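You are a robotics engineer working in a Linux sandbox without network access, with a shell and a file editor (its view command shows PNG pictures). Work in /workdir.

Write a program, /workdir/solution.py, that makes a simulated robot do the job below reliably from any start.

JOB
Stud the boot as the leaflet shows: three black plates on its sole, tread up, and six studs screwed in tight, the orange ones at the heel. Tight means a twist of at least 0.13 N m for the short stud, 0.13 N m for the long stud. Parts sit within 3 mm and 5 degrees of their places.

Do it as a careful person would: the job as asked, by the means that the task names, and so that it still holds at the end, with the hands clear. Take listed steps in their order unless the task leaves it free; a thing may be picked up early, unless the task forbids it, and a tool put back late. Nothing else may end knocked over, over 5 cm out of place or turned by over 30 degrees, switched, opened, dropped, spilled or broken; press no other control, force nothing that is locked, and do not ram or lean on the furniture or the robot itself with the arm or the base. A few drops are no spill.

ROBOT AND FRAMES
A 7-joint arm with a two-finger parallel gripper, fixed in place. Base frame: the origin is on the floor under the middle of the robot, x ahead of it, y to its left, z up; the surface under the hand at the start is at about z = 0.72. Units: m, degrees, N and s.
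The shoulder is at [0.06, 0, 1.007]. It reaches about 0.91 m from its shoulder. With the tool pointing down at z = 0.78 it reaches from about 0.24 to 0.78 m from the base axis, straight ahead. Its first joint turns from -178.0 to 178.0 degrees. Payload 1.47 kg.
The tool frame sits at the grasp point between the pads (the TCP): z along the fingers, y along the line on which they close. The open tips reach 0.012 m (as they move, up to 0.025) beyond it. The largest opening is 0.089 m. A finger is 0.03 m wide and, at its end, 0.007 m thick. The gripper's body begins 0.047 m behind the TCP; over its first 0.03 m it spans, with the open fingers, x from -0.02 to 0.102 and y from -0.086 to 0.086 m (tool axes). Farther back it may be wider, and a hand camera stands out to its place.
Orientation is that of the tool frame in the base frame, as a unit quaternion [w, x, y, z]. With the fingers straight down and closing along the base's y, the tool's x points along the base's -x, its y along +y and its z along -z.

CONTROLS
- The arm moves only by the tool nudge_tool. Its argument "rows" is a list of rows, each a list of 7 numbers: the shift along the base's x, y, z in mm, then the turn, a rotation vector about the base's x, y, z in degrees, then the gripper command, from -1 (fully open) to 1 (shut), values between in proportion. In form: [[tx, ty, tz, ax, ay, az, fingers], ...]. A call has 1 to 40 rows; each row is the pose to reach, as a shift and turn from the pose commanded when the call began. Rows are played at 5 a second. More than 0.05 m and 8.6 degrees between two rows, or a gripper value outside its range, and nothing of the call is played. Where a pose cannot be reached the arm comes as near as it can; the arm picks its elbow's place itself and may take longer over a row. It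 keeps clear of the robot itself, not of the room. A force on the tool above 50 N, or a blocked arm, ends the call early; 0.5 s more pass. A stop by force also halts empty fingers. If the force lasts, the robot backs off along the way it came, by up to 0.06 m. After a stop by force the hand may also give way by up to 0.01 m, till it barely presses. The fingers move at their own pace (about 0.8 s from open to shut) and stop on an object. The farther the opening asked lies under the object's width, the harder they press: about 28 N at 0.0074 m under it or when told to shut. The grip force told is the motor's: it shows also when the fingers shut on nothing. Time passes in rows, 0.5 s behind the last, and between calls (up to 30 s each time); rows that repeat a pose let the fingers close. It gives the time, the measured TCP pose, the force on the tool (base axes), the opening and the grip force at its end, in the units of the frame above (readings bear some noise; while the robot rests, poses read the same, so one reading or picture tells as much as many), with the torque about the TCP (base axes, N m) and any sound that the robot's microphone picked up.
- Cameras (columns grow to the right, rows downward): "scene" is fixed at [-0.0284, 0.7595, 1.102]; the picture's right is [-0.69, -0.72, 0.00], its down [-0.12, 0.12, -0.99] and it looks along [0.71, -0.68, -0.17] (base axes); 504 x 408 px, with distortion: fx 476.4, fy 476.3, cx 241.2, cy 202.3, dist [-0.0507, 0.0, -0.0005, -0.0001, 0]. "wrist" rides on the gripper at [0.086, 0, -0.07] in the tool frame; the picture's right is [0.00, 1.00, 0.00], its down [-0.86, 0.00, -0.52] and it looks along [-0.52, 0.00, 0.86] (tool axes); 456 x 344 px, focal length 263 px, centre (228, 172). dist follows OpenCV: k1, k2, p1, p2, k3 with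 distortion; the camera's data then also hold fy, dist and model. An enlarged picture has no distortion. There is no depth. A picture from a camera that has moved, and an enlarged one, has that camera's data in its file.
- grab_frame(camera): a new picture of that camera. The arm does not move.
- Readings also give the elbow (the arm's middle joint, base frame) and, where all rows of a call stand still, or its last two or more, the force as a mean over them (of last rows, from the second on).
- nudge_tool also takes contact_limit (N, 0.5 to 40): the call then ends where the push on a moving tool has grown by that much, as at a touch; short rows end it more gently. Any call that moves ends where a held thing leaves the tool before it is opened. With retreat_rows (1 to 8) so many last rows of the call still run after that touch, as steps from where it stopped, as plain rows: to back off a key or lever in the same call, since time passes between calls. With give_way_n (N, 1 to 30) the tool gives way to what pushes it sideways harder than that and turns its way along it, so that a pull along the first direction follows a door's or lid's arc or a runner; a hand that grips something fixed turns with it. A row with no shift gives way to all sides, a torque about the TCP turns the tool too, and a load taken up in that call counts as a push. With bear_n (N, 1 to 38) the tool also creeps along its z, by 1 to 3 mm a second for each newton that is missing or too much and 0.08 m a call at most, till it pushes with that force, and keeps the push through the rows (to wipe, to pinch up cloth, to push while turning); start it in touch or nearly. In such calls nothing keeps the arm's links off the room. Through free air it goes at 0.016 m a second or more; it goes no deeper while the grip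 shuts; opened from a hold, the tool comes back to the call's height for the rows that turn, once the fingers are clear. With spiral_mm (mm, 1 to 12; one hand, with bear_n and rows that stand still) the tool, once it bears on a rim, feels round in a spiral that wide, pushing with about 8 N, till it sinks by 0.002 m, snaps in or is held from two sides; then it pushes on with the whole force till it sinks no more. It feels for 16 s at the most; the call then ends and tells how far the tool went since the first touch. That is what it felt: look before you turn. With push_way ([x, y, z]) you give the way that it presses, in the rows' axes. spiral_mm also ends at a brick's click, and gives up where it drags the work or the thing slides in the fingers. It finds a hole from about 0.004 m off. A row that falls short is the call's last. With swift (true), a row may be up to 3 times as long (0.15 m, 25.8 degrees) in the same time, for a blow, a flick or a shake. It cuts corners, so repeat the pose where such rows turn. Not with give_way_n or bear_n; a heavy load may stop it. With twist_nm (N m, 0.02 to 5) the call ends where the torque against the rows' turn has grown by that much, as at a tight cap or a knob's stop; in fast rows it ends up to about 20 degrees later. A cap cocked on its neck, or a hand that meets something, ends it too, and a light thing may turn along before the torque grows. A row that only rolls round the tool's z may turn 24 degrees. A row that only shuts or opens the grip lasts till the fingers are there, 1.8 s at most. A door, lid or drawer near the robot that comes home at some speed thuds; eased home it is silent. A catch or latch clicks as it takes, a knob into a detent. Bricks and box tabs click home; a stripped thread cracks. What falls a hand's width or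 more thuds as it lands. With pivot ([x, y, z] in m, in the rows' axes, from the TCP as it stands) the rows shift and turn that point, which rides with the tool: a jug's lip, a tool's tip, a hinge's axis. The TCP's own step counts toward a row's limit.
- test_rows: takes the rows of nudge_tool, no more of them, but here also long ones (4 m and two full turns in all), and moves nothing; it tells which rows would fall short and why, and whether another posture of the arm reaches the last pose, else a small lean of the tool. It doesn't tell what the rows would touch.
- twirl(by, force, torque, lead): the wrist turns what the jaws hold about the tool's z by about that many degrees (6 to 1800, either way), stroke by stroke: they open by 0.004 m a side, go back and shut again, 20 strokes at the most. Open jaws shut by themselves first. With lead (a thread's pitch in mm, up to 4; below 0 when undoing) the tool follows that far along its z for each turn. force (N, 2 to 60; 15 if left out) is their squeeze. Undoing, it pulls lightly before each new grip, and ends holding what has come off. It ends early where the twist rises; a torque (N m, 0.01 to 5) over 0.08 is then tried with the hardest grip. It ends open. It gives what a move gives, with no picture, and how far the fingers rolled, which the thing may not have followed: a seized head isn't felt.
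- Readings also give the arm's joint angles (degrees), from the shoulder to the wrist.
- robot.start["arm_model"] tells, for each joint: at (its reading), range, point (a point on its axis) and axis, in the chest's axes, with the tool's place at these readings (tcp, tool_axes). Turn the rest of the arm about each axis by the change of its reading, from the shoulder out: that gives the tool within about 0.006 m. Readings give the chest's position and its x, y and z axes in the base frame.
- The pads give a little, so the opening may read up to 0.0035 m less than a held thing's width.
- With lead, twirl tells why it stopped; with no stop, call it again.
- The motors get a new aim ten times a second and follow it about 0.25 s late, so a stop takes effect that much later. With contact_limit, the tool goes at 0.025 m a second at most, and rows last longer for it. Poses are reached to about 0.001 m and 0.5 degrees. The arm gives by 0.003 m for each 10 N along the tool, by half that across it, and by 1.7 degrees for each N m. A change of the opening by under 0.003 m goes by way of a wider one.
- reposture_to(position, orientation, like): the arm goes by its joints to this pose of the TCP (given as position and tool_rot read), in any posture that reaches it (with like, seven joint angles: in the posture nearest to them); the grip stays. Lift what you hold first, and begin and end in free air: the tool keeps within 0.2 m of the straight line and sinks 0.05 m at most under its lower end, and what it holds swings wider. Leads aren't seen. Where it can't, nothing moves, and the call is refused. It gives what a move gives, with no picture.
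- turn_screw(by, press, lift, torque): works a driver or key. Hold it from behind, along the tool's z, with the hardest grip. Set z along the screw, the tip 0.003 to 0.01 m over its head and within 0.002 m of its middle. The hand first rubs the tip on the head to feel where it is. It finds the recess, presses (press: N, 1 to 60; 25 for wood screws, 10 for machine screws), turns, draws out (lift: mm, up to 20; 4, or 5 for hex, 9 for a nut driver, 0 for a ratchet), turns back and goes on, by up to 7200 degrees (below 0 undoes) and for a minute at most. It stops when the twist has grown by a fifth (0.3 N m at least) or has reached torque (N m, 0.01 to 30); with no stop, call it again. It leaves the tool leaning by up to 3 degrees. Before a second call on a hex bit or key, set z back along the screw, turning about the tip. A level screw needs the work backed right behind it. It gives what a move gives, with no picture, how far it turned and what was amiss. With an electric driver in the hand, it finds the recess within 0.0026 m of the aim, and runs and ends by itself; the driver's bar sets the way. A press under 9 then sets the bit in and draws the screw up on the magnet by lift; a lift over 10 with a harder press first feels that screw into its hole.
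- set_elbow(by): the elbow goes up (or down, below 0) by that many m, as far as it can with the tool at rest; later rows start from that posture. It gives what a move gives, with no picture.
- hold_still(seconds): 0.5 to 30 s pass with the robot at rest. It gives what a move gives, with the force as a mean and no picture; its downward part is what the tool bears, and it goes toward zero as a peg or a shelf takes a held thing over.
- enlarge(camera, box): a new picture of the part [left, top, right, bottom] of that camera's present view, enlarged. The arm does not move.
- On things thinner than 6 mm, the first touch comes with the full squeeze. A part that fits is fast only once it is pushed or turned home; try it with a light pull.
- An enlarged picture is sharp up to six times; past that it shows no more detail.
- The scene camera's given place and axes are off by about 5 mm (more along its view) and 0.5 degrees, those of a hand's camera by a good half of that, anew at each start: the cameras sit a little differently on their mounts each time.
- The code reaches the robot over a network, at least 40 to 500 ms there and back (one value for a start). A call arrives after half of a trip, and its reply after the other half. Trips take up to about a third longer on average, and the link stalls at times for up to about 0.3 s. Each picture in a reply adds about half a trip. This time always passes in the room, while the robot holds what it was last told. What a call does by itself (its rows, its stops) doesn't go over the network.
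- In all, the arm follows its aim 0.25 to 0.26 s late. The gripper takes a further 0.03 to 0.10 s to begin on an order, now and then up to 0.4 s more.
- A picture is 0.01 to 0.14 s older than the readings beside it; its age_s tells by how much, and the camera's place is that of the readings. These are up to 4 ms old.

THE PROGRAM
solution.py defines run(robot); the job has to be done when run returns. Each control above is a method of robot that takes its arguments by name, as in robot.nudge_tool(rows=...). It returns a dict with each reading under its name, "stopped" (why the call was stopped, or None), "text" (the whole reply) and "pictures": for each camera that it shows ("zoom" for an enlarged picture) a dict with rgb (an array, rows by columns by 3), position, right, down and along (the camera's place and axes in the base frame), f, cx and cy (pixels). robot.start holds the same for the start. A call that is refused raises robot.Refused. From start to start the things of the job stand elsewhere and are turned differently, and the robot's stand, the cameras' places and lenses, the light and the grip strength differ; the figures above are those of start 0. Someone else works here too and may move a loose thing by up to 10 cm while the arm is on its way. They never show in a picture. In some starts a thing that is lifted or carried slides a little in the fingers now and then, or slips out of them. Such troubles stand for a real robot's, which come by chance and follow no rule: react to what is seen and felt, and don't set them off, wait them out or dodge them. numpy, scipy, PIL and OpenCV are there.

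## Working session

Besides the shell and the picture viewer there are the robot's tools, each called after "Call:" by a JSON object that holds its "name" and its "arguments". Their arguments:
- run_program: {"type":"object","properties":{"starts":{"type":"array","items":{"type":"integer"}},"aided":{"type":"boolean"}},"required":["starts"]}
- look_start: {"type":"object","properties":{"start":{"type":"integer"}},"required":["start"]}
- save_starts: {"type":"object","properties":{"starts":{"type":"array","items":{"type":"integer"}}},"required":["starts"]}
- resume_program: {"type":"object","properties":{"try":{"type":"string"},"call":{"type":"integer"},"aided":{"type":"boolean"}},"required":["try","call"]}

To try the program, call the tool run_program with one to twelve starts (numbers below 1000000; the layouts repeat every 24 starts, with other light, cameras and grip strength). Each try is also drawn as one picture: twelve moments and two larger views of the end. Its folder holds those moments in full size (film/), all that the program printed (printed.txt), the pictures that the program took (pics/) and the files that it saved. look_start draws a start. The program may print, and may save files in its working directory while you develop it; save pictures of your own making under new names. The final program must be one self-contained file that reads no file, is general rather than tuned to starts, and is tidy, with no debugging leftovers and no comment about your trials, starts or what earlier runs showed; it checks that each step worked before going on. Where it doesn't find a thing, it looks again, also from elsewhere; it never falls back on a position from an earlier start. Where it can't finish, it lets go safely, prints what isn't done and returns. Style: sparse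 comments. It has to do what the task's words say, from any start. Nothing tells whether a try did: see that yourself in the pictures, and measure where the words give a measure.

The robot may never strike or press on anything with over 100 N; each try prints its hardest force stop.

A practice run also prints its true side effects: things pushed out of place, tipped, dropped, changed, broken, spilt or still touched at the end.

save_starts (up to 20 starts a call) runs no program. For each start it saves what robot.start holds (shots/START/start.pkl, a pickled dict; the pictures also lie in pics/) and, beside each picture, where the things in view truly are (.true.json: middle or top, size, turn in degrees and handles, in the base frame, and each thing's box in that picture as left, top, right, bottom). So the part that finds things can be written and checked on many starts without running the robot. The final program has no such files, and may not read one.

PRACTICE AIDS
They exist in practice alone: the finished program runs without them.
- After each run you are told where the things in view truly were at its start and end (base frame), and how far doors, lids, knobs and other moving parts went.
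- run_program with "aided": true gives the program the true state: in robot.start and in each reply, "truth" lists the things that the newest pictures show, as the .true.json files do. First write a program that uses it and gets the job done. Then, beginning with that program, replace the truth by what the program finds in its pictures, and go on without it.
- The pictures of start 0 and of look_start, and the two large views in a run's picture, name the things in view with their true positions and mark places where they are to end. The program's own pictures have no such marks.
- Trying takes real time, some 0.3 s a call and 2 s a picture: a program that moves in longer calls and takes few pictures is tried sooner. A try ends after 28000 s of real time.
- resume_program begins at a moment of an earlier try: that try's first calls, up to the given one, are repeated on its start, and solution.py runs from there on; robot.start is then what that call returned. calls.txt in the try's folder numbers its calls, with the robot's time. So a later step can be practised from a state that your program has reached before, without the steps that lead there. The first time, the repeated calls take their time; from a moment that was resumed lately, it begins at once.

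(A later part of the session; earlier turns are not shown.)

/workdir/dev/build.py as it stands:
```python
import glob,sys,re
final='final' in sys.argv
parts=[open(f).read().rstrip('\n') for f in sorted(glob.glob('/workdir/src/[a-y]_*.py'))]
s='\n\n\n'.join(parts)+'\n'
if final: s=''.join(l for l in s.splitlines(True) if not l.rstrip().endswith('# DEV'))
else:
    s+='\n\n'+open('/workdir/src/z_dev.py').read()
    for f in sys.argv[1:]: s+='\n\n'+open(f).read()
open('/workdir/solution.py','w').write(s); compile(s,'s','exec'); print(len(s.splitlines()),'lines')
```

```bash
cd /workdir; cat src/g_grips.py src/h_arm.py
```

```text
OPEN_GROUND = np.array([[-0.21, y, 0] for y in np.arange(-0.32, 0.33, 0.08)])
SHOVE = 0.04


def pad_places(shape):
    """Where pads can press: closing directions, middle, width, half size of the patch, and a rating."""
    if shape in PLATES:
        return (([Y], shape.middle, 2 * shape.half[1], (0.011, 0.003), 1.0),
                ([X], shape.middle, 2 * shape.half[0], (0.011, 0.003), 0.7))
    return ((heading([0, 60, 120]), HEX_HEIGHT / 2 * Z, 2 * HEX_FLAT, (0.004, 0.0036), 1.0),
            (heading([30, 90, 150]), HEX_HEIGHT / 2 * Z, 2.31 * HEX_FLAT, (0, 0.0036), 0.7),
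            ([Z], shape.middle, shape.top + SHANK, (0, 0.001), 0.45))


def grips_for(part):
    """Yields sets of grips from above: width, the part's poses in the tool frame, their hold, their direction."""
    up, stud = part.pose.R[2], part.shape in STUDS
    for closings, middle, width, patch, rating in pad_places(part.shape):
        axes, patches = [], []
        for closing in closings:
            upright = X if closing[2] else Z
            spread = np.array([a * patch[0] * np.cross(closing, upright) + b * patch[1] * upright
                               for a, b in itertools.product(np.linspace(-1, 1, 5), repeat=2)])
            for z in turn(np.outer(np.arange(0, 360, 5), closing)) @ -upright:
                if z @ up < -0.55 and abs(closing @ up) < 0.45:
                    axes += [[np.cross(y, z), y, z] for y in (closing, -closing)]
                    patches += [spread, spread]
        if not axes or width > FULL_OPEN - 0.005:
            continue
        places = np.array([[x * MM, 0, tip_reach(width) - depth * MM]
                           for x in range(-14, 15, 2) for depth in np.arange(-3.5, 8)])
        direction, place = np.indices((len(axes), len(places))).reshape(2, -1)
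        x, _, z = np.moveaxis(places[place, None] + (patches @ np.swapaxes(axes, 1, 2))[direction], -1, 0)
        hold = np.minimum((0.015 - np.abs(x)) / 0.002, np.sqrt((tip_reach(width) - z).clip(0) / 0.004))
        hold = hold.clip(0, 1).mean(1) ** (1 if stud else 0.5)
        direction, place, hold = (v[hold > 0.35] for v in (direction, place, hold))
        R = np.array(axes)[direction]
        yield width, Pose(places[place] - R @ middle, R), rating * hold.clip(max=0.8), direction


def slant(grip):
    """The angle between the part's z and the way back up the fingers, positive toward the camera."""
    return np.degrees(np.arctan2(grip.R[..., 0, 2], -grip.R[..., 2, 2]))


def lowest(points, lean):
    """The height of the lowest of these tool-frame points when the hand leans so."""
    a = np.radians(lean)[..., None]
    return (points[..., 0] * np.sin(a) - points[..., 2] * np.cos(a)).min(-1)


def finger_height(width, lean):
    return lowest(corners(hand_boxes(width)[0]), lean)


def ready_to_screw(grip, slack=0.0):
    """Whether a stud sits square in the middle of the fingertips, gripped across its flats."""
    proud = grip.p[..., 2] - tip_reach(2 * HEX_FLAT)
    return ((np.abs(grip.p[..., 0]) < 0.0003 + slack * MM) & (np.abs(slant(grip)) < 0.5 + 2 * slack)
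            & (proud > (0.7 - slack) * MM) & (proud < (2.3 + 3.2 * slack) * MM)
            & (np.abs(wrap(6 * bearing(grip.R[..., 1, :]))) < 6 + 60 * slack))


def into_hole(grip, width, steepest=74, least=0.0018):
    """Standing a stud in a hole: the hand's lean, the height of the stud's origin over the rim, and a cost."""
    lean = np.clip(slant(grip), -35, steepest)
    left = np.radians(np.abs(slant(grip) - lean))
    height = np.maximum(HEX_FLAT * np.sin(left) + 0.0002,
                        lowest(grip.p[..., None, :], lean) - finger_height(width, lean) + 0.0008)
    depth = SHANK * np.cos(left) - height
    possible = (depth > least) & (np.abs(grip.R[..., 1, 2]) < 0.1)
    return lean, height, np.where(possible, (SHANK - depth) / 0.003 + np.abs(lean) / 150, np.inf)


def onto_ground(shape, grip, width, share=1.0):
    """Laying a part down: the hand's lean, the TCP's height over the ground, and a cost.

    A plate held tread down is stood on its end, leaning so that it falls tread up.
    """
    rest, limits = shape.lying * np.sign(slant(grip)), (-40, 55) if shape in STUDS else (-45, 70)
    lean = np.where(np.abs(grip.R[..., 1, 2]) > 0.9, 0.0, np.clip(slant(grip) - rest, *np.multiply(share, limits)))
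    left = np.abs(np.degrees(np.arccos(lowest(grip.R[..., None, :, 2], lean).clip(-1, 1))) - shape.lying)
    part = lowest(grip.p[..., None, :] + shape.hull[::3] @ grip.inv().R, lean)
    height = -np.minimum(part - 0.0003, finger_height(width, lean) - 0.001)
    return lean, height, (height + part) / 0.003 + left / 15 + 4 * (left > 82) + np.abs(lean) / 60


def short_of_sole(grip, width):
    """How far a plate is still above the sole when the fingertips can go no lower."""
    tips = np.concatenate([corners(box) for box in hand_boxes(width, 0.003)[:2]])
    return (0.0008 - ((tips - grip.p[..., None, :]) * grip.R[..., None, :, 2]).sum(-1).min(-1)).clip(0)


def outlook(shape, grips, width):
    """The cost of what has to follow each grip."""
    if shape in STUDS:
        direct = np.minimum(np.where(ready_to_screw(grips), 0, np.inf), 5 + into_hole(grips, width)[2])
    else:
        short = short_of_sole(grips, width)
        direct = np.where(short < 0.003, np.abs(grips.p[:, 0]) / 0.03 + np.abs(short - 0.0022) / 0.003, np.inf)
    return np.minimum(direct, 10 + onto_ground(shape, grips, width)[2])


@dataclass(eq=False)
class Grasp:
    """How to take a part: its pose in the tool frame, its width, the fingers' play and the way in."""

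    shape: Shape
    grip: Pose
    width: float
    play: float = 0.0
    way: Approach = None
    cost: float = 0.0
    setbacks: int = 0

    def boxes(self):
        """The hand with the part in it."""
        points = self.grip @ self.shape.hull
        return np.concatenate([hand_boxes(self.width), [[points.min(0), points.max(0)]]])


def plan_grasp(planner, part, now, swing):
    """The best way to take a part, or None."""
    options, sets = [], list(grips_for(part))
    for play, doubt, penalty in ((0.0045, 0.0015, 0), (0.002, 0, 2.5)):
        obstacles = planner.station.obstacles(but=part) + doubt * np.array([[-1, -1, 0], [1, 1, 0]])
        close = obstacles[box_distance(planner.station.boot.inv() @ part.middle, obstacles) < 0.07]
        for width, grips, hold, direction in sets:
            tools, boxes = part.pose @ grips.inv(), hand_boxes(width, min(play, (FULL_OPEN - width) / 2))
            costs = outlook(part.shape, grips, width) + penalty + 5 * (0.8 - hold) + 4 * (1 + tools.R[:, 2, 2])
            costs[separation(planner.station.boot.inv() @ tools, boxes[:2], close) < 0.0009] = np.inf
            order = np.argsort(costs)
            best = order[np.unique(direction[order], return_index=True)[1]]
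            reachable = planner.ranked(tools[best], costs[best], boxes, obstacles, 0.0008, now, swing)
            options += [(cost, Grasp(part.shape, grips[best[k]], width, play, None, cost), q, boxes, obstacles)
                        for k, q, cost in reachable]
    fallback = None
    for _, grasp, q, boxes, obstacles in sorted(options, key=lambda option: option[0])[:40]:
        grasp.way = planner.approach(part.pose @ grasp.grip.inv(), q, boxes, obstacles, 0.05)
        if grasp.way:
            if part.shape in STUDS or plan_seat(planner, grasp, q, part):
                return grasp
            fallback = fallback or grasp
    return fallback


def plan_release(planner, grasp, tools, costs, now, but=None, distance=0.04):
    """The best way in to one of these poses, with room to open the fingers there."""
    boxes = hand_boxes(grasp.width, min(0.003, (FULL_OPEN - grasp.width) / 2))
    obstacles = planner.station.obstacles(but)
    for k, q, _ in planner.ranked(tools, costs, boxes, obstacles, 0.0002, now)[:12]:
        way = planner.approach(tools[k], q, boxes, obstacles, distance)
        if way:
            return way
    return None


def plan_seat(planner, grasp, now, but=None):
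    """A way to put a plate on the sole, unless it is held askew or so that the camera sees only its edge."""
    short = short_of_sole(grasp.grip, grasp.width)
    if short > 0.005 or abs(grasp.grip.R[1, 2]) > 0.07 or slant(grasp.grip) < -33:
        return None
    seat = planner.station.seat(grasp.shape).shifted(short * Z)
    tools = stacked([twin @ grasp.grip.inv() for twin in grasp.shape.twins(seat)])
    return plan_release(planner, grasp, tools, np.zeros(len(tools.p)), now, but)


def plan_socket(planner, grasp, now, ring):
    if not ready_to_screw(grasp.grip, 1.0):
        return None
    R = hand(bearing(ring) + np.array([0, -30, 30, -60, 60]))
    tools = Pose(ring + (PLATE_TOP - RING + SHANK) * Z - R @ grasp.grip.p, R)
    return plan_release(planner, grasp, tools, np.arange(5.0), now, distance=0.03)


def free_room(station, spots):
    """How far each spot lies from the nearest loose part."""
    return np.min([np.linalg.norm(spots - part.middle, axis=-1) for part in station.parts] + [1 + 0 * spots[..., 0]], 0)


def plan_hole(planner, grasp, now):
    """A way to stand a stud in a free hole of the block."""
    if grasp.shape not in STUDS:
        return None
    hole, yaw = np.indices((len(HOLES), 24)).reshape(2, -1)
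    holes = planner.station.holes()[hole]
    costs = 10 * np.hypot(*holes.T[:2]) + np.where(free_room(planner.station, holes) > 0.027, 0, np.inf)
    for steepest in (74, 70, 66):
        lean, height, cost = into_hole(grasp.grip, grasp.width, steepest, 0.0014)
        if np.isfinite(cost):
            R = hand(15.0 * yaw, lean)
            axis = R @ grasp.grip.R[:, 2]
            origins = holes + axis * ((height / axis[:, 2] + SHANK) / 2)[:, None] * [1, 1, 0] + height * Z
            way = plan_release(planner, grasp, Pose(origins - R @ grasp.grip.p, R), costs, now)
            if way:
                return way
    return None


def plan_ground(planner, grasp, now):
    """A way to lay a part down in the open, on the robot's side of the boot."""
    station, here = planner.station, planner.chain.forward(now)[0].p
    spot, yaw = np.indices((len(OPEN_GROUND), 24)).reshape(2, -1)
    spots = station.boot @ OPEN_GROUND[spot]
    costs = 5 * np.linalg.norm(spots - here, axis=1) + np.where(free_room(station, spots) > 0.075, 0, np.inf)
    for share in (1, 0.85, 0.5):
        lean, height, _ = onto_ground(grasp.shape, grasp.grip, grasp.width, share)
        R = hand(15.0 * yaw, lean)
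        tools = Pose(spots - (R @ (grasp.grip @ grasp.shape.middle)) * [1, 1, 0] + height * Z, R)
        inward = -(R @ grasp.grip.R[:, 2] * unit(spots * [1, 1, 0])).sum(1)
        way = plan_release(planner, grasp, tools, costs + inward, now)
        if way:
            return way
    return None


def push_cost(station, part, push):
    """How hemmed in a part is after a push; infinite if it would meet something or fall."""
    obstacles, points = station.obstacles(but=part), station.boot.inv() @ (part.pose @ part.shape.hull[::4])
    floor, push = points[:, 2].min(), push @ station.boot.R
    walls, end = obstacles[obstacles[:, 1, 2] > floor + 0.003], points.mean(0) + push
    gaps = [box_distance(points + share * push + 0.002 * Z, walls).min() for share in (0, 0.25, 0.5, 1)]
    falls = floor > SOLE / 2 and box_distance(end - 0.03 * Z, station.BOOT).min() > -0.01
    if falls or min(gaps) < min(gaps[0], 0) - MM:
        return np.inf
    room = min(gaps[-1], 0.025) + min(box_distance(end + 0.08 * Z, walls).min(), 0.12)
    return 25 * box_distance(end, np.array([OPEN_GROUND[[0, -1]]]))[0] - 60 * room


def pushers():
    """Ways to hold the shut fingers: their axes, their lean, their lowest spot, and points on them from there."""
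    yaw, lean = np.array(list(itertools.product(range(0, 360, 15), (0, 15, 30, 45))), float).T
    points = np.array(list(itertools.product(range(-16, 17, 4), (-7, 7), range(0, -30, -4)))) * MM
    R = hand(yaw, lean)
    points = (points + tip_reach(0) * Z) @ np.swapaxes(R, 1, 2)
    low = points[..., 2:].min(1)
    touching = points[..., 2:] < low[:, None] + 0.002
    tips = (points * touching).sum(1) / touching.sum(1) * [1, 1, 0] + low * Z
    return R, lean, tips, points - tips[:, None]


def plan_shove(planner, part, now, swing):
    """Ways in and out for pushing a part toward the open with the shut fingers, or None."""
    station, boxes, options = planner.station, hand_boxes(0), []
    obstacles, points = station.obstacles(but=part), part.pose @ part.shape.hull - part.middle
    R, lean, tips, fingers = pushers()
    for course in heading(np.arange(0, 360, 15)):
        in_line = points[np.abs(points @ np.cross(Z, course)) < 0.012]
        back, cost = (in_line @ course).min(), push_cost(station, part, SHOVE * course)
        edge = in_line[in_line @ course < back + 0.005, 2]
        for share in (0.4, 0.6, 0.8):
            height = edge.min() + share * np.ptp(edge)
            front = np.where(fingers[..., 2] < edge.max() - height + MM / 10, fingers @ course, -np.inf).max(1)
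            starts = part.middle + np.outer(back - 0.004 - front, course) + height * Z - tips
            options.append((starts, starts + (SHOVE + 0.004) * course, R, cost + 3 * share + 40 * front + lean / 60))
    starts, ends, R, costs = map(np.concatenate, zip(*options))
    for place in (ends, (starts + ends) / 2):
        costs[separation(station.boot.inv() @ Pose(place, R), boxes, obstacles) < 0.0008] = np.inf
    starts, ends = Pose(starts, R), Pose(ends, R)
    for k, first, _ in planner.ranked(starts, costs, boxes, obstacles, 0.0008, now, swing, 600)[:30]:
        last, there = planner.chain.converge(first, ends[k], 8)
        ways = [planner.approach(goal, q, boxes, obstacles, 0.05) for goal, q in ((starts[k], first), (ends[k], last))]
        if there and all(ways):
            return ways
    return None
class Arm:
    """The robot's controls. Rows are relative to the commanded pose, so that pose is kept as `aim`."""

    def __init__(self, robot):
        self.robot, self.opening = robot, FULL_OPEN
        self.read(robot.start)
        self.aim, picture = self.tool, robot.start["pictures"]["wrist"]
        u, _, v = np.linalg.svd(np.stack([picture[k] for k in ("right", "down", "along")], 1))
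        self.eye = self.tool.inv() @ Pose(np.array(picture["position"]), u @ v)
        self.wide = View(picture, self.tool, self.width, self.eye)

    def read(self, reply):
        self.tool = Pose(np.array(reply["position"]), Rotation.from_quat(np.roll(reply["tool_rot"], -1)).as_matrix())
        self.q, self.width = np.array(reply["joint angles"]), reply["gripper_width"]
        self.twist, self.stopped = reply["moment"][2], reply["stopped"] or ""
        note(self, reply)  # DEV

    def play(self, rows, **options):
        fingers = 1 - 2 * float(self.opening) / FULL_OPEN
        self.read(self.robot.nudge_tool(rows=[[*map(float, row), fingers] for row in rows], **options))

    def move(self, goal, step=0.015, rest=2, **limits):
        """Goes straight to a pose; returns whether it got there unhindered."""
        row = np.r_[(goal.p - self.aim.p) / MM, turn_of(goal.R @ self.aim.R.T)]
        distance, degrees = self.aim.gap(goal)
        count = int(np.clip(np.ceil(max(distance / step, degrees / 6)), 1, 36))
        self.play([row * min(k / count, 1) for k in range(1, count + rest + 1)], **limits)
        there = not self.stopped and self.tool.gap(goal)[0] < 0.005
        self.aim = goal if there else self.tool
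        return there

    def shift(self, by, **options):
        return self.move(self.aim.shifted(by), **options)

    def settle(self, goal, **limits):
        """Goes to a pose and works off the error that friction in the joints leaves."""
        there = self.move(goal, **limits)
        for _ in range(3):
            distance, degrees = self.tool.gap(goal)
            if not there or (distance < 0.0006 and degrees < 0.5):
                break
            there = self.move(self.aim.turned(0.6 * turn_of(goal.R @ self.tool.R.T))
                              .shifted(0.6 * (goal.p - self.tool.p)), rest=1, **limits)
        log("   settle", ((self.tool.p - goal.p) / MM).round(1), round(self.tool.gap(goal)[1], 2))  # DEV
        return there

    def feel_round(self, push):
        """Bears down and feels in a spiral for the way in."""
        self.play(np.zeros((3, 6)), bear_n=push, spiral_mm=2.5, push_way=[0, 0, -1])
        self.aim = self.tool

    def grip(self, opening):
        self.opening = min(opening, FULL_OPEN)
        self.move(self.aim)

    def reposture(self, pose, like):
        """Goes by the joints; returns whether the robot found a way."""
        quaternion = np.roll(Rotation.from_matrix(pose.R).as_quat(), 1)
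        try:
            self.read(self.robot.reposture_to(position=pose.p.tolist(), orientation=quaternion.tolist(),
                                              like=like.tolist()))
        except self.robot.Refused:
            log("   REFUSED", self.q.round(), like.round())  # DEV
            self.stopped = ""
            return False
        self.aim = self.tool if self.stopped else pose
        if np.abs(self.q - like).max() > 10: log("   posture off", like.round(), self.q)  # DEV
        return not self.stopped

    def twirl(self, **options):
        """Turns what the fingers hold; returns how far they rolled."""
        reply = self.robot.twirl(**options)
        self.read(reply)
        log("   twirl", options["by"], [self.reply.get(k) for k in ("fingers rolled", "strokes", "position", "moment", "gripper_width")])  # DEV
        self.aim, self.opening = self.tool, self.width
        return reply["fingers rolled"]

    def look(self, point=None, radius=0.0):
        """A picture of everything, or an enlarged one of what lies round a point."""
        if point is None:
            picture = self.robot.grab_frame(camera="wrist")["pictures"]["wrist"]
        else:
            wide = self.wide
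            wide.camera = self.tool @ self.eye
            size = wide.size * np.clip(2 * radius * wide.scale(point) / wide.size[1], 1 / 6, 1)
            corner = np.clip(wide.pixel(point) - size / 2, 0, wide.size - size)
            box = np.r_[corner, corner + size].round().astype(int).tolist()
            picture = self.robot.enlarge(camera="wrist", box=box)["pictures"]["zoom"]
        dump(None, picture, self)  # DEV
        return View(picture, self.tool, self.width, self.eye)

    def viewing(self, point, R, distance, slope=(0.0, -0.16)):
        """Tool poses with axes R from which the camera sees a point at this distance and slope off its axis."""
        return Pose(point - R @ (self.eye @ (distance * unit([*slope, 1]))), R)
```

```bash
cd /workdir; sed -n 1,290p src/i_job.py
```

```text
STEPS = (*PLATES, *range(len(SOCKETS)))
PITCH, DOWN = 1.0, 0.0015
TIGHT, SNUG, AMPLE = 0.13, 0.2, 0.26
SWINGS = (0, -40, 40, -75, 75)
VANTAGES = np.array([(-0.02, -0.28, MAT), (-0.16, -0.26, MAT), (-0.02, 0.26, MAT), (-0.2, 0, MAT),
                     (0.14, -0.05, MAT), (-0.2, 0.28, MAT), (0.1, -0.33, MAT), (0, 0, SOLE)])
# Views of the sockets: yaw, lean, distance, and the slope at which the camera sees them.
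SOCKET_VIEWS = ((0, 25, 0.19, (0, -0.16)), (0, 31, 0.26, (0.3, -0.3)), (0, 31, 0.26, (-0.3, -0.3)),
                (0, 0, 0.18, (0, -0.16)), (95, 0, 0.2, (0, -0.25)), (45, 15, 0.2, (0, -0.25)),
                (-45, 15, 0.2, (0, -0.25)), (-95, 0, 0.2, (0, -0.25)))


class Job:
    def __init__(self, robot):
        self.arm, self.chain, self.refused = Arm(robot), Chain(robot.start), robot.Refused
        self.station = self.planner = self.held = self.way = self.down = None
        self.calibrated, self.doubted = False, set()
        self.fitted, self.twists, self.lost_at = {}, {}, {}

    # Getting about

    def boxes(self):
        return self.held.boxes() if self.held else hand_boxes(self.arm.width)

    def swing_to(self, posture, pose=None, splits=2):
        """Goes to a posture by the joints, in shorter legs where the robot finds no way."""
        there = self.arm.reposture(pose or self.chain.forward(posture)[0], posture)
        self.check_hold()
        if there or self.arm.stopped or not splits:
            return there
        halfway = (self.arm.q + posture) / 2
        return self.swing_to(halfway, None, splits - 1) and self.swing_to(posture, pose, splits - 1)

    def travel(self, posture, pose):
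        """Goes through free air to a pose; where there is no way, it first draws farther back."""
        arm = self.arm
        self.back_out()
        for _ in range(3):
            stops = self.planner.route(arm.q, posture, self.boxes(), bool(self.held))
            if stops and all(map(self.swing_to, stops[:-1])) and self.swing_to(posture, pose):
                arm.move(pose, rest=1)
                return
            away = self.planner.approach(arm.tool, arm.q, self.boxes(), self.station.obstacles(), 0.07)
            log("   no way", arm.q.round(), posture.round(), bool(stops), bool(away))  # DEV
            arm.move(away.standoff if away else arm.aim.shifted(0.03 * Z), contact_limit=8)
        raise Failed("there is no clear way")

    def travel_to(self, way):
        self.planner.failed.append(way.goal)
        self.travel(way.posture, way.standoff)
        self.planner.failed.pop()

    def back_out(self):
        """Leaves a work pose the way the hand came."""
        way, self.way = self.way, None
        if way:
            self.arm.shift(max(way.above.p[2] - self.arm.tool.p[2], 0.004) * Z, step=0.006, rest=0)
            self.arm.move(way.standoff)

    def come_near(self, way):
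        self.way = way
        if self.arm.aim.gap(way.standoff)[0] > 0.002:
            self.arm.move(way.standoff, rest=0)
        return self.arm.move(way.above, rest=0, contact_limit=8)

    def go_in(self, way, short):
        """Comes to rest `short` above the goal."""
        near = way.goal.shifted(short * Z)
        if self.come_near(way):
            self.arm.settle(near, step=0.004, contact_limit=5)
        self.check_hold()
        if self.arm.tool.gap(near)[0] > 0.0025:
            self.planner.failed.append(way.goal)
            raise Failed("the hand met something on its way in")

    def stands_at(self, way):
        distance, degrees = self.arm.tool.gap(way.standoff)
        return distance < 0.025 and degrees < 12 and abs(self.arm.q[2] - way.posture[2]) < 20

    def view_from(self, tools, costs):
        """Goes to the best of these poses that can be reached; returns whether there is one."""
        options = self.planner.ranked(tools, costs, self.boxes(), self.station.obstacles(), 0.015, self.arm.q)
        for k, posture, _ in options[:2]:
            with contextlib.suppress(Failed):
                self.travel(posture, tools[k])
                return True
        return False

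    def look_down_at(self, point, distance):
        yaw, lean = np.array(list(itertools.product((0, -25, 25), (31, 40, 50, 60))), float).T
        tools = self.arm.viewing(point, hand(bearing(point) / 2 + yaw, lean), distance)
        return self.view_from(tools, np.abs(yaw) / 20 + lean / 8)

    # Finding things

    def set_station(self, boot):
        self.station = Station(boot)
        self.planner = Planner(self.chain, self.station)

    def find_station(self):
        for x, y, z in ((0.4, 0.08, 1.2), (0.36, -0.1, 1.24), (0.36, 0.26, 1.24), (0.28, 0.08, 1.28)):
            pose = Pose(np.array([[x, y, z]]), hand(np.zeros(1), 40))
            self.arm.reposture(pose[0], self.chain.postures(pose)[0][0])
            self.arm.move(self.arm.aim, rest=1)
            board, whole = find_board(self.arm.look())
            if whole:
                break
        else:
            raise Failed("the board was not found")
        self.set_station(board if board.R[0, 0] > 0 else board.turned(180 * Z))
        middle, boot = board.p + RING * Z, None
        for distance in (0.28, 0.22, 0.34):
            if not boot and self.look_down_at(middle, distance):
                boot = find_boot(self.arm.look(middle, 0.11), self.station.boot)
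        if not boot:
            raise Failed("the boot's sockets were not found")
        self.set_station(boot)
        middle, views = (boot @ SOCKETS).mean(0), []
        for yaw, lean, distance, slope in SOCKET_VIEWS:
            if self.view_from(self.arm.viewing(middle, hand([yaw], lean), distance, slope), np.zeros(1)):
                views.append(self.arm.look(middle, 0.115 if abs(yaw) > 30 else 0.09))
        self.arm.eye, boot = calibrate(views, self.arm.eye, boot)
        log("boot", boot.p.round(4), bearing(boot.R[:, 0]).round(2), len(views))  # DEV
        self.set_station(boot)
        self.measure_block()
        self.calibrated = True

    def measure_block(self):
        block = self.station.block
        if self.look_down_at(block.p, 0.22):
            view = self.arm.look(block.p, 0.1)
            pose = refine(view, BLOCK, block, np.eye(3), [2, 2, 0.1, 0.1, 0.1, 1])
            log("block", ((pose.p - block.p) / MM).round(1), np.round(agreement(view, BLOCK, pose), 2))  # DEV
            if agreement(view, BLOCK, pose)[1] > 0.6:
                self.station.block = pose

    def loose(self, *shapes):
        return [part for part in self.station.parts if part.shape in shapes and part not in self.fitted.values()]

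    def forget(self, parts):
        self.station.parts = [part for part in self.station.parts if part not in parts]

    def inspect(self, shapes, near, within, earlier=None):
        """Looks closely at a place and notes the loose part that rests there."""
        radius = within + (0.02 if shapes[0] in STUDS else 0.05)
        seen = identify(self.arm.look(near, radius), self.station, shapes, near, within, earlier)
        log("  inspect", rel(self, near), seen and (seen.shape.name, round(seen.tilt), rel(self, seen.middle), round(bearing(seen.pose.R[:, 0]))))  # DEV
        self.forget([earlier])
        if not seen or any(map(seen.overlaps, self.fitted.values())):
            return None
        rivals = list(filter(seen.overlaps, self.station.parts))
        if seen.shape in PLATES:
            rivals += self.loose(seen.shape)
            if any(rival.share > seen.share for rival in rivals):
                return None
        self.forget(rivals)
        self.station.parts.append(seen)
        return seen

    def all_known(self, kind):
        return sum(part.shape in kind for part in self.station.parts) >= len(SOCKETS if kind is STUDS else PLATES)

    def scan_table(self, kind, place):
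        if not self.look_down_at(place, 0.38):
            return
        find_spots, size = (stud_spots, 0.018) if kind is STUDS else (plate_spots, 0.025)
        spots = find_spots(self.arm.look(), self.station)[:12]
        for spot in spots:
            if not self.all_known(kind) and all(np.linalg.norm(spot - p.middle) > size for p in self.loose(*kind)):
                self.inspect([shape for shape in kind if shape not in self.fitted], spot, size)
        # One plate may lie on another, or have been taken for another.
        for spot in spots[:3]:
            missing = [plate for plate in PLATES if plate not in self.fitted and not self.loose(plate)]
            if kind is PLATES and missing:
                self.inspect(missing, spot, 0.045)

    def scan_sole(self, kind, shape):
        if self.look_down_at(self.station.boot @ (SOLE * Z), 0.25):
            for x, y in itertools.product((-0.025, 0.025), np.arange(-0.125, 0.13, 0.05)):
                if not (self.all_known(kind) and self.loose(shape)):
                    self.inspect([shape], self.station.boot @ np.array([x, y, PLATE_TOP + 0.005]), 0.028)

    def search(self, shape):
        """Looks for the loose parts of a kind: where they belong, where one was lost, then everywhere else."""
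        kind, home = (STUDS, 0) if shape in STUDS else (PLATES, 2)
        places = self.station.boot @ VANTAGES
        distances = np.linalg.norm((places - self.lost_at.pop(shape, places[home])) * [1, 1, 2], axis=1)
        distances[home] = 0
        self.back_out()
        self.arm.grip(FULL_OPEN)
        self.forget(self.loose(*kind))
        for visit, k in enumerate(np.argsort(distances)):
            if VANTAGES[k, 2] == SOLE:
                self.scan_sole(kind, shape)
            else:
                self.scan_table(kind, places[k])
            if self.loose(shape) and (visit > 1 or self.all_known(kind)):
                return
        raise Failed(f"no {shape.name} was found", 4)

    # Taking and carrying

    def lose(self, shape):
        """A part has got away and may have upset others, so a search is due."""
        self.held, self.lost_at[shape] = None, self.arm.tool.p
        self.forget(self.loose(shape))

    def check_hold(self):
        held = self.held
        if held and self.arm.width < held.width - 0.006:
            self.lose(held.shape)
            raise Failed(f"the {held.shape.name} slipped out")

    def best_grasp(self, shape, seen):
        """A grasp and its part, or None. The part just seen comes first, and a swung elbow last."""
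        for swing, parts in itertools.product(SWINGS, ([seen] if seen else [], self.loose(shape))):
            plans = [(plan_grasp(self.planner, part, self.arm.q, swing), part) for part in parts]
            plans = [plan for plan in plans if plan[0]]
            if plans:
                return min(plans, key=lambda plan: plan[0].cost)
        return None

    def take(self, shape):
        """Picks up a part of this shape, after a fresh look from right above it."""
        seen = None
        for looks in range(8):
            if not self.loose(shape):
                self.search(shape)
            plan = self.best_grasp(shape, seen)
            if not plan:
                seen = self.shove(shape)
                continue
            grasp, part = plan
            log(f" grasp {shape.name} t{part.tilt:.0f}", rel(self, part.middle), f"cost {grasp.cost:.1f} w{grasp.width / MM:.0f} play {grasp.play / MM} slant {slant(grasp.grip):.0f} lean {angle(grasp.way.goal.R[:, 2], -Z):.0f} z {(grasp.grip.p[2] - tip_reach(grasp.width)) / MM:.1f}", grasp.way.posture.round())  # DEV
            if part is seen and self.stands_at(grasp.way):
                return self.close_on(part, grasp)
            self.back_out()
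            self.arm.grip(grasp.width + 2 * grasp.play)
            self.travel_to(grasp.way)
            self.lost_at[shape] = part.middle
            seen = self.inspect([shape], part.middle, 0.012, part)
            if looks > 2 and seen and np.linalg.norm(seen.middle - part.middle) < 0.003:
                self.forget([seen])
                return self.close_on(part, grasp)
        raise Failed(f"the {shape.name} could not be lined up", 3)

    def shove(self, shape):
        """Pushes a part that can't be gripped toward the open; returns how it lies then, if that shows."""
        arm, parts = self.arm, self.loose(shape)
        for swing, part in itertools.product(SWINGS, parts):
            ways = plan_shove(self.planner, part, arm.q, swing)
            if ways:
                break
        else:
            self.forget(parts)
            raise Failed(f"no {shape.name} can be gripped", 3)
        way, out = ways
        log(f" shove {shape.name} t{part.tilt:.0f}", rel(self, part.middle), rel(self, way.goal.p), rel(self, out.goal.p), round(angle(way.goal.R[:, 2], -Z)), way.posture.round())  # DEV
        self.back_out()
        arm.grip(0)
        self.travel_to(way)
        self.forget([part])
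        self.lost_at[shape] = part.middle
        self.go_in(way, 0)
        arm.move(out.goal, step=0.004, contact_limit=6)
        self.planner.failed.append(way.goal)
        self.way, middle = out.shifted(arm.tool.p - out.goal.p), part.middle + arm.tool.p - way.goal.p
        self.back_out()
        arm.grip(FULL_OPEN)
        return self.inspect([shape], middle, 0.03) if self.look_down_at(middle, 0.25) else None

    def close_on(self, part, grasp):
        arm = self.arm
        if abs(arm.opening - min(grasp.width + 2 * grasp.play, FULL_OPEN)) > MM:
            arm.grip(grasp.width + 2 * grasp.play)
        self.forget([part])
        self.go_in(grasp.way, 0.002)
        arm.shift(-0.002 * Z, contact_limit=5)
        grasp.grip = grasp.grip.shifted((arm.tool.inv() @ part.pose.p - grasp.grip.p) * [1, 0, 1])
        arm.grip(0)
        log("   at grasp", ((arm.tool.p - grasp.way.goal.p) / MM).round(1), "width", arm.width)  # DEV
        if abs(arm.width - grasp.width) > 0.004:
            arm.grip(grasp.width + 2 * grasp.play)
            self.planner.failed.append(grasp.way.goal)
            raise Failed(f"the fingers did not close on the {part.shape.name}")
        self.held, self.down = grasp, -arm.tool.R[2]
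        self.back_out()
        self.see_grip()

    def see_grip(self):
```

```bash
cd /workdir; sed -n 290,545p src/i_job.py; cat dev/x7.py
```

```text
    def see_grip(self):
        """Sees how the part now sits in the fingers."""
        self.check_hold()
        held, tool = self.held, self.arm.tool
        expected = tool @ held.grip
        view = self.arm.look(expected @ held.shape.middle, 0.022 if held.shape in STUDS else 0.05)
        pose = find_in_hand(view, held.shape, expected, (-Z, tool.R @ self.down))
        log("  in hand", pose and (((tool.inv() @ pose).p - held.grip.p) / MM).round(1), pose and turn_of((tool.inv() @ pose).R @ held.grip.R.T).round(1), pose and np.round(agreement(view, held.shape, pose), 2), self.arm.width)  # DEV
        self.down = -tool.R[2]
        if pose:
            held.grip = tool.inv() @ pose
        else:
            held.setbacks += 1

    def carry(self, *aims):
        """Puts the part in the first place that suits its grip; failing the aims, where it can be taken anew.

        An aim is a planner for the way, what to do at its end, and how many setbacks rule it out.
        """
        held = self.held
        for plan, action, most in (*aims, (plan_hole, self.stand_in_hole, 4), (plan_ground, self.lay_down, np.inf)):
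            for tries in range(5):
                way = held.setbacks < most and plan(self.planner, held, self.arm.q)
                if not way:
                    break
                log(" carry", action.__name__, rel(self, way.goal.p), round(angle(way.goal.R[:, 2], -Z)), way.posture.round())  # DEV
                if tries and self.stands_at(way):
                    return action(way)
                self.travel_to(way)
                self.see_grip()
        raise Failed(f"there is no place for the {held.shape.name}")

    def let_go(self, play):
        """Opens and backs out; returns the part's shape and where it was left."""
        held, self.held = self.held, None
        middle = self.lost_at[held.shape] = self.arm.tool @ (held.grip @ held.shape.middle)
        self.arm.grip(held.width + 2 * play)
        self.back_out()
        return held.shape, middle

    def lower_into(self, way, depth, push):
        """Lowers the part by `depth` into its place, feeling round if it meets a rim; returns whether it went in."""
        inside = way.goal.p[2] + max(0.35 * depth, 0.001)
        self.go_in(way, depth + 0.0015)
        self.arm.shift(-(depth + 0.002) * Z, step=0.0015, rest=1, contact_limit=push)
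        log("   lowered", ((self.arm.tool.p - way.goal.p) / MM).round(1), "of", round(depth / MM, 1))  # DEV
        self.check_hold()
        if self.arm.tool.p[2] > inside:
            self.arm.feel_round(push - 2)
            log("   felt", ((self.arm.tool.p - way.goal.p) / MM).round(1))  # DEV
            self.check_hold()
        return self.arm.tool.p[2] < inside

    # Putting down

    def stand_in_hole(self, way):
        foot = ((way.goal @ self.held.grip) @ self.held.shape.hull)[:, 2].min()
        if not self.lower_into(way, self.station.holes()[0, 2] - foot, 7):
            raise Failed("the stud does not enter the block")
        shape, middle = self.let_go(0.0035)
        self.inspect([shape], middle, 0.015)

    def lay_down(self, way):
        if self.come_near(way):
            self.arm.move(way.goal.shifted(-MM * Z), step=0.0015, contact_limit=3)
        self.check_hold()
        shape, middle = self.let_go(0.005)
        self.inspect([shape], middle, 0.02)

    # The steps

    def seated(self, plate):
        seat = self.station.seat(plate)
        view = self.arm.look(seat.p, 0.05)
        pose = refine(view, plate, seat, np.eye(3), [1.5, 1.5, 1.5, 2, 2, 2])
        distance, degrees = pose.gap(seat)
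        log("  seated?", plate.name, ((pose.p - seat.p) / MM).round(1), turn_of(pose.R @ seat.R.T).round(1), np.round(agreement(view, plate, pose), 2))  # DEV
        fits = agreement(view, plate, pose)[1] > 0.55 and distance < 0.0025 and degrees < 4
        return fits and not plain_side_shows(view, plate, pose)

    def note_fitted(self, step, shape, pose):
        self.fitted[step] = Sighting(shape, pose)
        self.station.parts.append(self.fitted[step])

    def fit_plate(self, plate):
        place = self.station.seat(plate)

        def seat(way):
            if not self.lower_into(way, RING - SOLE + MM - short_of_sole(self.held.grip, self.held.width), 10):
                raise Failed(f"the {plate.name} does not go over its sockets")
            self.let_go(0.003)
            if not self.seated(plate):
                self.inspect([plate], place @ plate.middle, 0.03)
                raise Failed(f"the {plate.name} does not lie flat on the sole")
            self.note_fitted(plate, plate, place)

        if self.held and self.held.shape is not plate:
            self.carry()
        if not self.held and plate in self.doubted and self.look_down_at(place.p, 0.2) and self.seated(plate):
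            return self.note_fitted(plate, plate, place)
        if not self.held:
            self.take(plate)
        self.carry((plan_seat, seat, 3))

    def stud_height(self, shape, socket):
        """How far the stud in a socket stands proud of its plate, or None if none stands there."""
        view = self.arm.look(socket + 0.008 * Z, 0.025)

        def score(pose):
            return agreement(view, shape, pose)[0]

        starts = [Pose(socket + height * MM * Z, turn(roll * Z)) for height in range(8) for roll in range(0, 60, 10)]
        pose = max((refine(view, shape, start, np.eye(3), [0.15, 0.15, 2, 0.5, 0.5, 8])
                    for start in sorted(starts, key=score)[-4:]), key=score)
        log("  stud", ((pose.p - socket) / MM).round(1), np.round(agreement(view, shape, pose), 2))  # DEV
        return pose.p[2] - socket[2] if agreement(view, shape, pose)[1] > 0.5 else None

    def centre_over(self, socket, height, back=0):
        # Fingertips that brush the plate's tread feel like a tight stud, so they are kept well above it.
        point = socket + (height + 0.0043 + tip_reach(2 * HEX_FLAT)) * Z
        self.arm.settle(Pose(point, hand(bearing(self.arm.tool.R[:, 0]) + back)), contact_limit=5)

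    def stroke(self):
        """Turns a stud on slowly till the fingers start to ride over its corners; returns the twist that it bore."""
        arm, twists = self.arm, []
        arm.grip(0)
        while len(twists) < 4 or (len(twists) < 24 and arm.width < 2 * HEX_FLAT + 0.0012):
            arm.move(arm.aim.turned(-1.5 * Z), rest=1)
            twists.append(arm.twist)
        log("   stroke", np.round(twists, 2), arm.width, arm.reply["grip_force"], round(bearing(arm.tool.R[:, 0]), 1))  # DEV
        arm.grip(2 * HEX_FLAT + 0.009)
        return np.convolve(twists, np.full(4, 0.25), "valid").max()

    def screw_in(self, shape, socket):
        """Turns a stud that stands in its socket; returns the twist that it bears, or None if it won't go down."""
        arm, heights, twist = self.arm, [SHANK - MM], 0.0
        while twist < 0.08 and (len(heights) < 4 or heights[-1] < min(heights[:-3]) - 0.0004):
            rolled = arm.twirl(by=640, lead=PITCH, torque=SNUG)
            if arm.width < 2 * HEX_FLAT:
                self.lose(shape)
                raise Failed(f"the {shape.name} fell out of its socket")
            resists, seen = "torque" in arm.stopped, self.stud_height(shape, socket)
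            heights.append(max(heights[-1] - rolled / 360 * PITCH * MM, 0) if seen is None else seen)
            self.centre_over(socket, max(heights[-1], MM))
            if resists and heights[-1] < DOWN:
                twist = self.stroke()
        if heights[-1] >= DOWN:
            return None
        for wanted in (AMPLE, AMPLE, SNUG, SNUG):
            if twist < wanted:
                self.centre_over(socket, 0, back=9)
                twist = max(twist, self.stroke())
        log("  twists", np.round([twist], 3), stud_yaw(self.arm, socket))  # DEV
        return twist

    def check_plate(self, plate):
        """A plate that no stud holds yet may have been disturbed."""
        if plate not in self.doubted and not self.seated(plate):
            self.doubted.add(plate)
            self.forget([self.fitted.pop(plate)])
            raise Failed(f"the {plate.name} seems to have left its place")

    def socket_drift(self, ring):
        """How far a socket has moved. Slight drift is left out, so that the grip doesn't walk the boot away."""
        seen = find_ring(self.arm.look(ring, 0.03), ring, 0.006)
        log("   ring", seen is not None and ((seen - ring) / MM).round(2))  # DEV
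        return 0 * Z if seen is None else unit(seen - ring) * max(np.linalg.norm(seen - ring) - 0.0005, 0)

    def fit_stud(self, index):
        arm, shape = self.arm, LONG if index < 2 else SHORT
        ring = self.station.boot @ SOCKETS[index]

        def screw(way):
            if index % 2 == 0:
                self.check_plate(PLATES[index // 2])
            drift = self.socket_drift(ring)
            way, socket = way.shifted(drift), ring + drift + (PLATE_TOP - RING) * Z
            self.go_in(way, 0.0035)
            arm.move(arm.aim.shifted((way.goal.p[2] - arm.tool.p[2] - 0.0025) * Z), 0.001, 1, contact_limit=3)
            log("   touch", ((arm.tool.p - way.goal.p) / MM).round(1), stud_yaw(arm, socket))  # DEV
            self.check_hold()
            held, self.held, self.lost_at[shape] = self.held, None, socket
            self.twists[index] = self.screw_in(shape, socket)
            if self.twists[index] is None:
                arm.twirl(by=-1800, lead=-PITCH)
                arm.grip(0)
                held.grip = Pose((tip_reach(held.width) + 0.004) * Z, held.grip.R)
                self.held, held.setbacks = held, 2
                raise Failed(f"the {shape.name} did not screw in", 2)
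            self.note_fitted(index, shape, Pose(socket, np.eye(3)))
            del self.lost_at[shape]

        if not self.held:
            self.take(shape)
        self.carry((functools.partial(plan_socket, ring=ring), screw, 3))

    def attempt(self, action, *arguments):
        """Tries something once; returns how much patience that took."""
        try:
            self.back_out()
            action(*arguments)
        except (Failed, self.refused) as trouble:
            print("Trouble:", trouble)
            if self.held:
                self.held.setbacks += 1
            return 1 + getattr(trouble, "weight", 1)
        return 1

    def work(self):
        """Works at the first step that isn't done, for as long as there is patience left for it."""
        for _ in range(3):
            if not self.calibrated:
                self.attempt(self.find_station)
        patience = dict.fromkeys(STEPS, 24 if self.calibrated else 0)
        while len(self.fitted) < len(STEPS):
            step = next(step for step in STEPS if step not in self.fitted)
            if patience[step] <= 0:
                return
            patience[step] -= self.attempt(self.fit_plate if step in PLATES else self.fit_stud, step)

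    def finish(self):
        """Leaves the hand empty and clear of the work."""
        if self.held:
            self.held.setbacks = 4
            self.attempt(self.carry)
        if self.held:
            self.arm.shift(-0.4 * Z, contact_limit=4)
            self.let_go(0.005)
            self.arm.shift(0.08 * Z)
        if self.station:
            self.attempt(self.look_down_at, self.station.boot @ (SOLE * Z), 0.3)

    def report(self):
        for step in STEPS:
            name = step.name if step in PLATES else f"stud {step % 2 + 1} of the {PLATES[step // 2].name}"
            if step not in self.fitted:
                print(f"Not done: {name}.")
            elif step in PLATES:
                print(f"Done: {name}.")
            else:
                verdict = "Done" if self.twists[step] >= TIGHT else "Not tight"
                print(f"{verdict}: {name}, {self.twists[step]:.2f} N m.")


def run(robot):
    job = Job(robot)
    for phase in (job.work, job.finish):
        try:
            phase()
        except Exception as error:
            print("Stopped by an error:", repr(error))
            trace()  # DEV
    job.report()
import os as _os
_rng = np.random.default_rng(int.from_bytes(_os.urandom(4), "little"))
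_CAP[0] = 3000
_Job = Job
class Job(_Job):
    armed = False
    def truth(self, shape):
        self.arm.robot.grab_frame(camera="scene"); self.arm.robot.grab_frame(camera="wrist")
        r = self.arm.robot.hold_still(seconds=0.5)
        return [(rel(self, np.array(t["centre"])).round().astype(int).tolist(), t.get("tilt"), t.get("yaw")) for t in r.get("truth", []) if t["name"] == shape.name and "centre" in t]
    def travel(self, posture, pose):
        if self.held and self.armed and pose.p[2] > 0.89:
            self.armed -= 1; arm = self.arm; self.back_out()
            stops = self.planner.route(arm.q, posture, self.boxes())
            if stops:
                legs = np.array([arm.q, *stops]); P = self.chain.forward(legs)[0].p
                s = np.r_[0, np.cumsum(np.linalg.norm(np.diff(P, axis=0), axis=1) + 0.01)]; u = _rng.uniform() ** 1.5; at = u * s[-1]
                k = int(np.searchsorted(s, at)); f = (at - s[k - 1]) / (s[k] - s[k - 1])
                for q in legs[1:k]: self.swing_to(q)
                self.swing_to(legs[k - 1] + f * (legs[k] - legs[k - 1]))
                shape = self.held.shape; before = self.truth(shape)
                arm.grip(self.held.width + 0.008); arm.robot.hold_still(seconds=2); arm.grip(0)
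                after = self.truth(shape)
                log("DROP", shape.name, round(u, 2), "from", rel(self, arm.tool.p).round(), "to", [a for a in after if not any(np.abs(np.subtract(a[0], b[0])).max() < 3 for b in before)])
                self.check_hold()
        return _Job.travel(self, posture, pose)
    def check_plate(self, plate): pass
    def screw_in(self, shape, socket):
        self.arm.twirl(by=500, lead=PITCH, torque=SNUG); return 1.0
    def work(self):
        self.attempt(self.find_station)
        for step in PLATES:
            self.armed, patience, t0 = 2, 22, self.arm.reply["time_s"]
            while step not in self.fitted and patience > 0:
                patience -= self.attempt(self.fit_plate if step in PLATES else self.fit_stud, step)
            log("RESULT", getattr(step, "name", step), step in self.fitted, 22 - patience, self.armed, round(self.arm.reply["time_s"] - t0))
            if step not in self.fitted and self.held: self.held.setbacks = 4; self.attempt(self.carry)
```

```bash
cd /workdir; sed -i 's/stops = self.planner.route(arm.q, posture, self.boxes())/stops = self.planner.route(arm.q, posture, self.boxes(), True)/' dev/x7.py dev/x8.py; grep -n "planner.route" dev/x*.py; python3 dev/build.py dev/x7.py; ls runs | grep ^035
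```

```text
dev/x6.py:14:            stops = self.planner.route(arm.q, posture, self.boxes())
dev/x7.py:14:            stops = self.planner.route(arm.q, posture, self.boxes(), True)
dev/x8.py:14:            stops = self.planner.route(arm.q, posture, self.boxes(), True)
1878 lines
035_start24
035_start25
035_start26
035_start27
035_start28
035_start29
035_start33
035_start34
035_start37
035_start38
035_start42
035_start46
```

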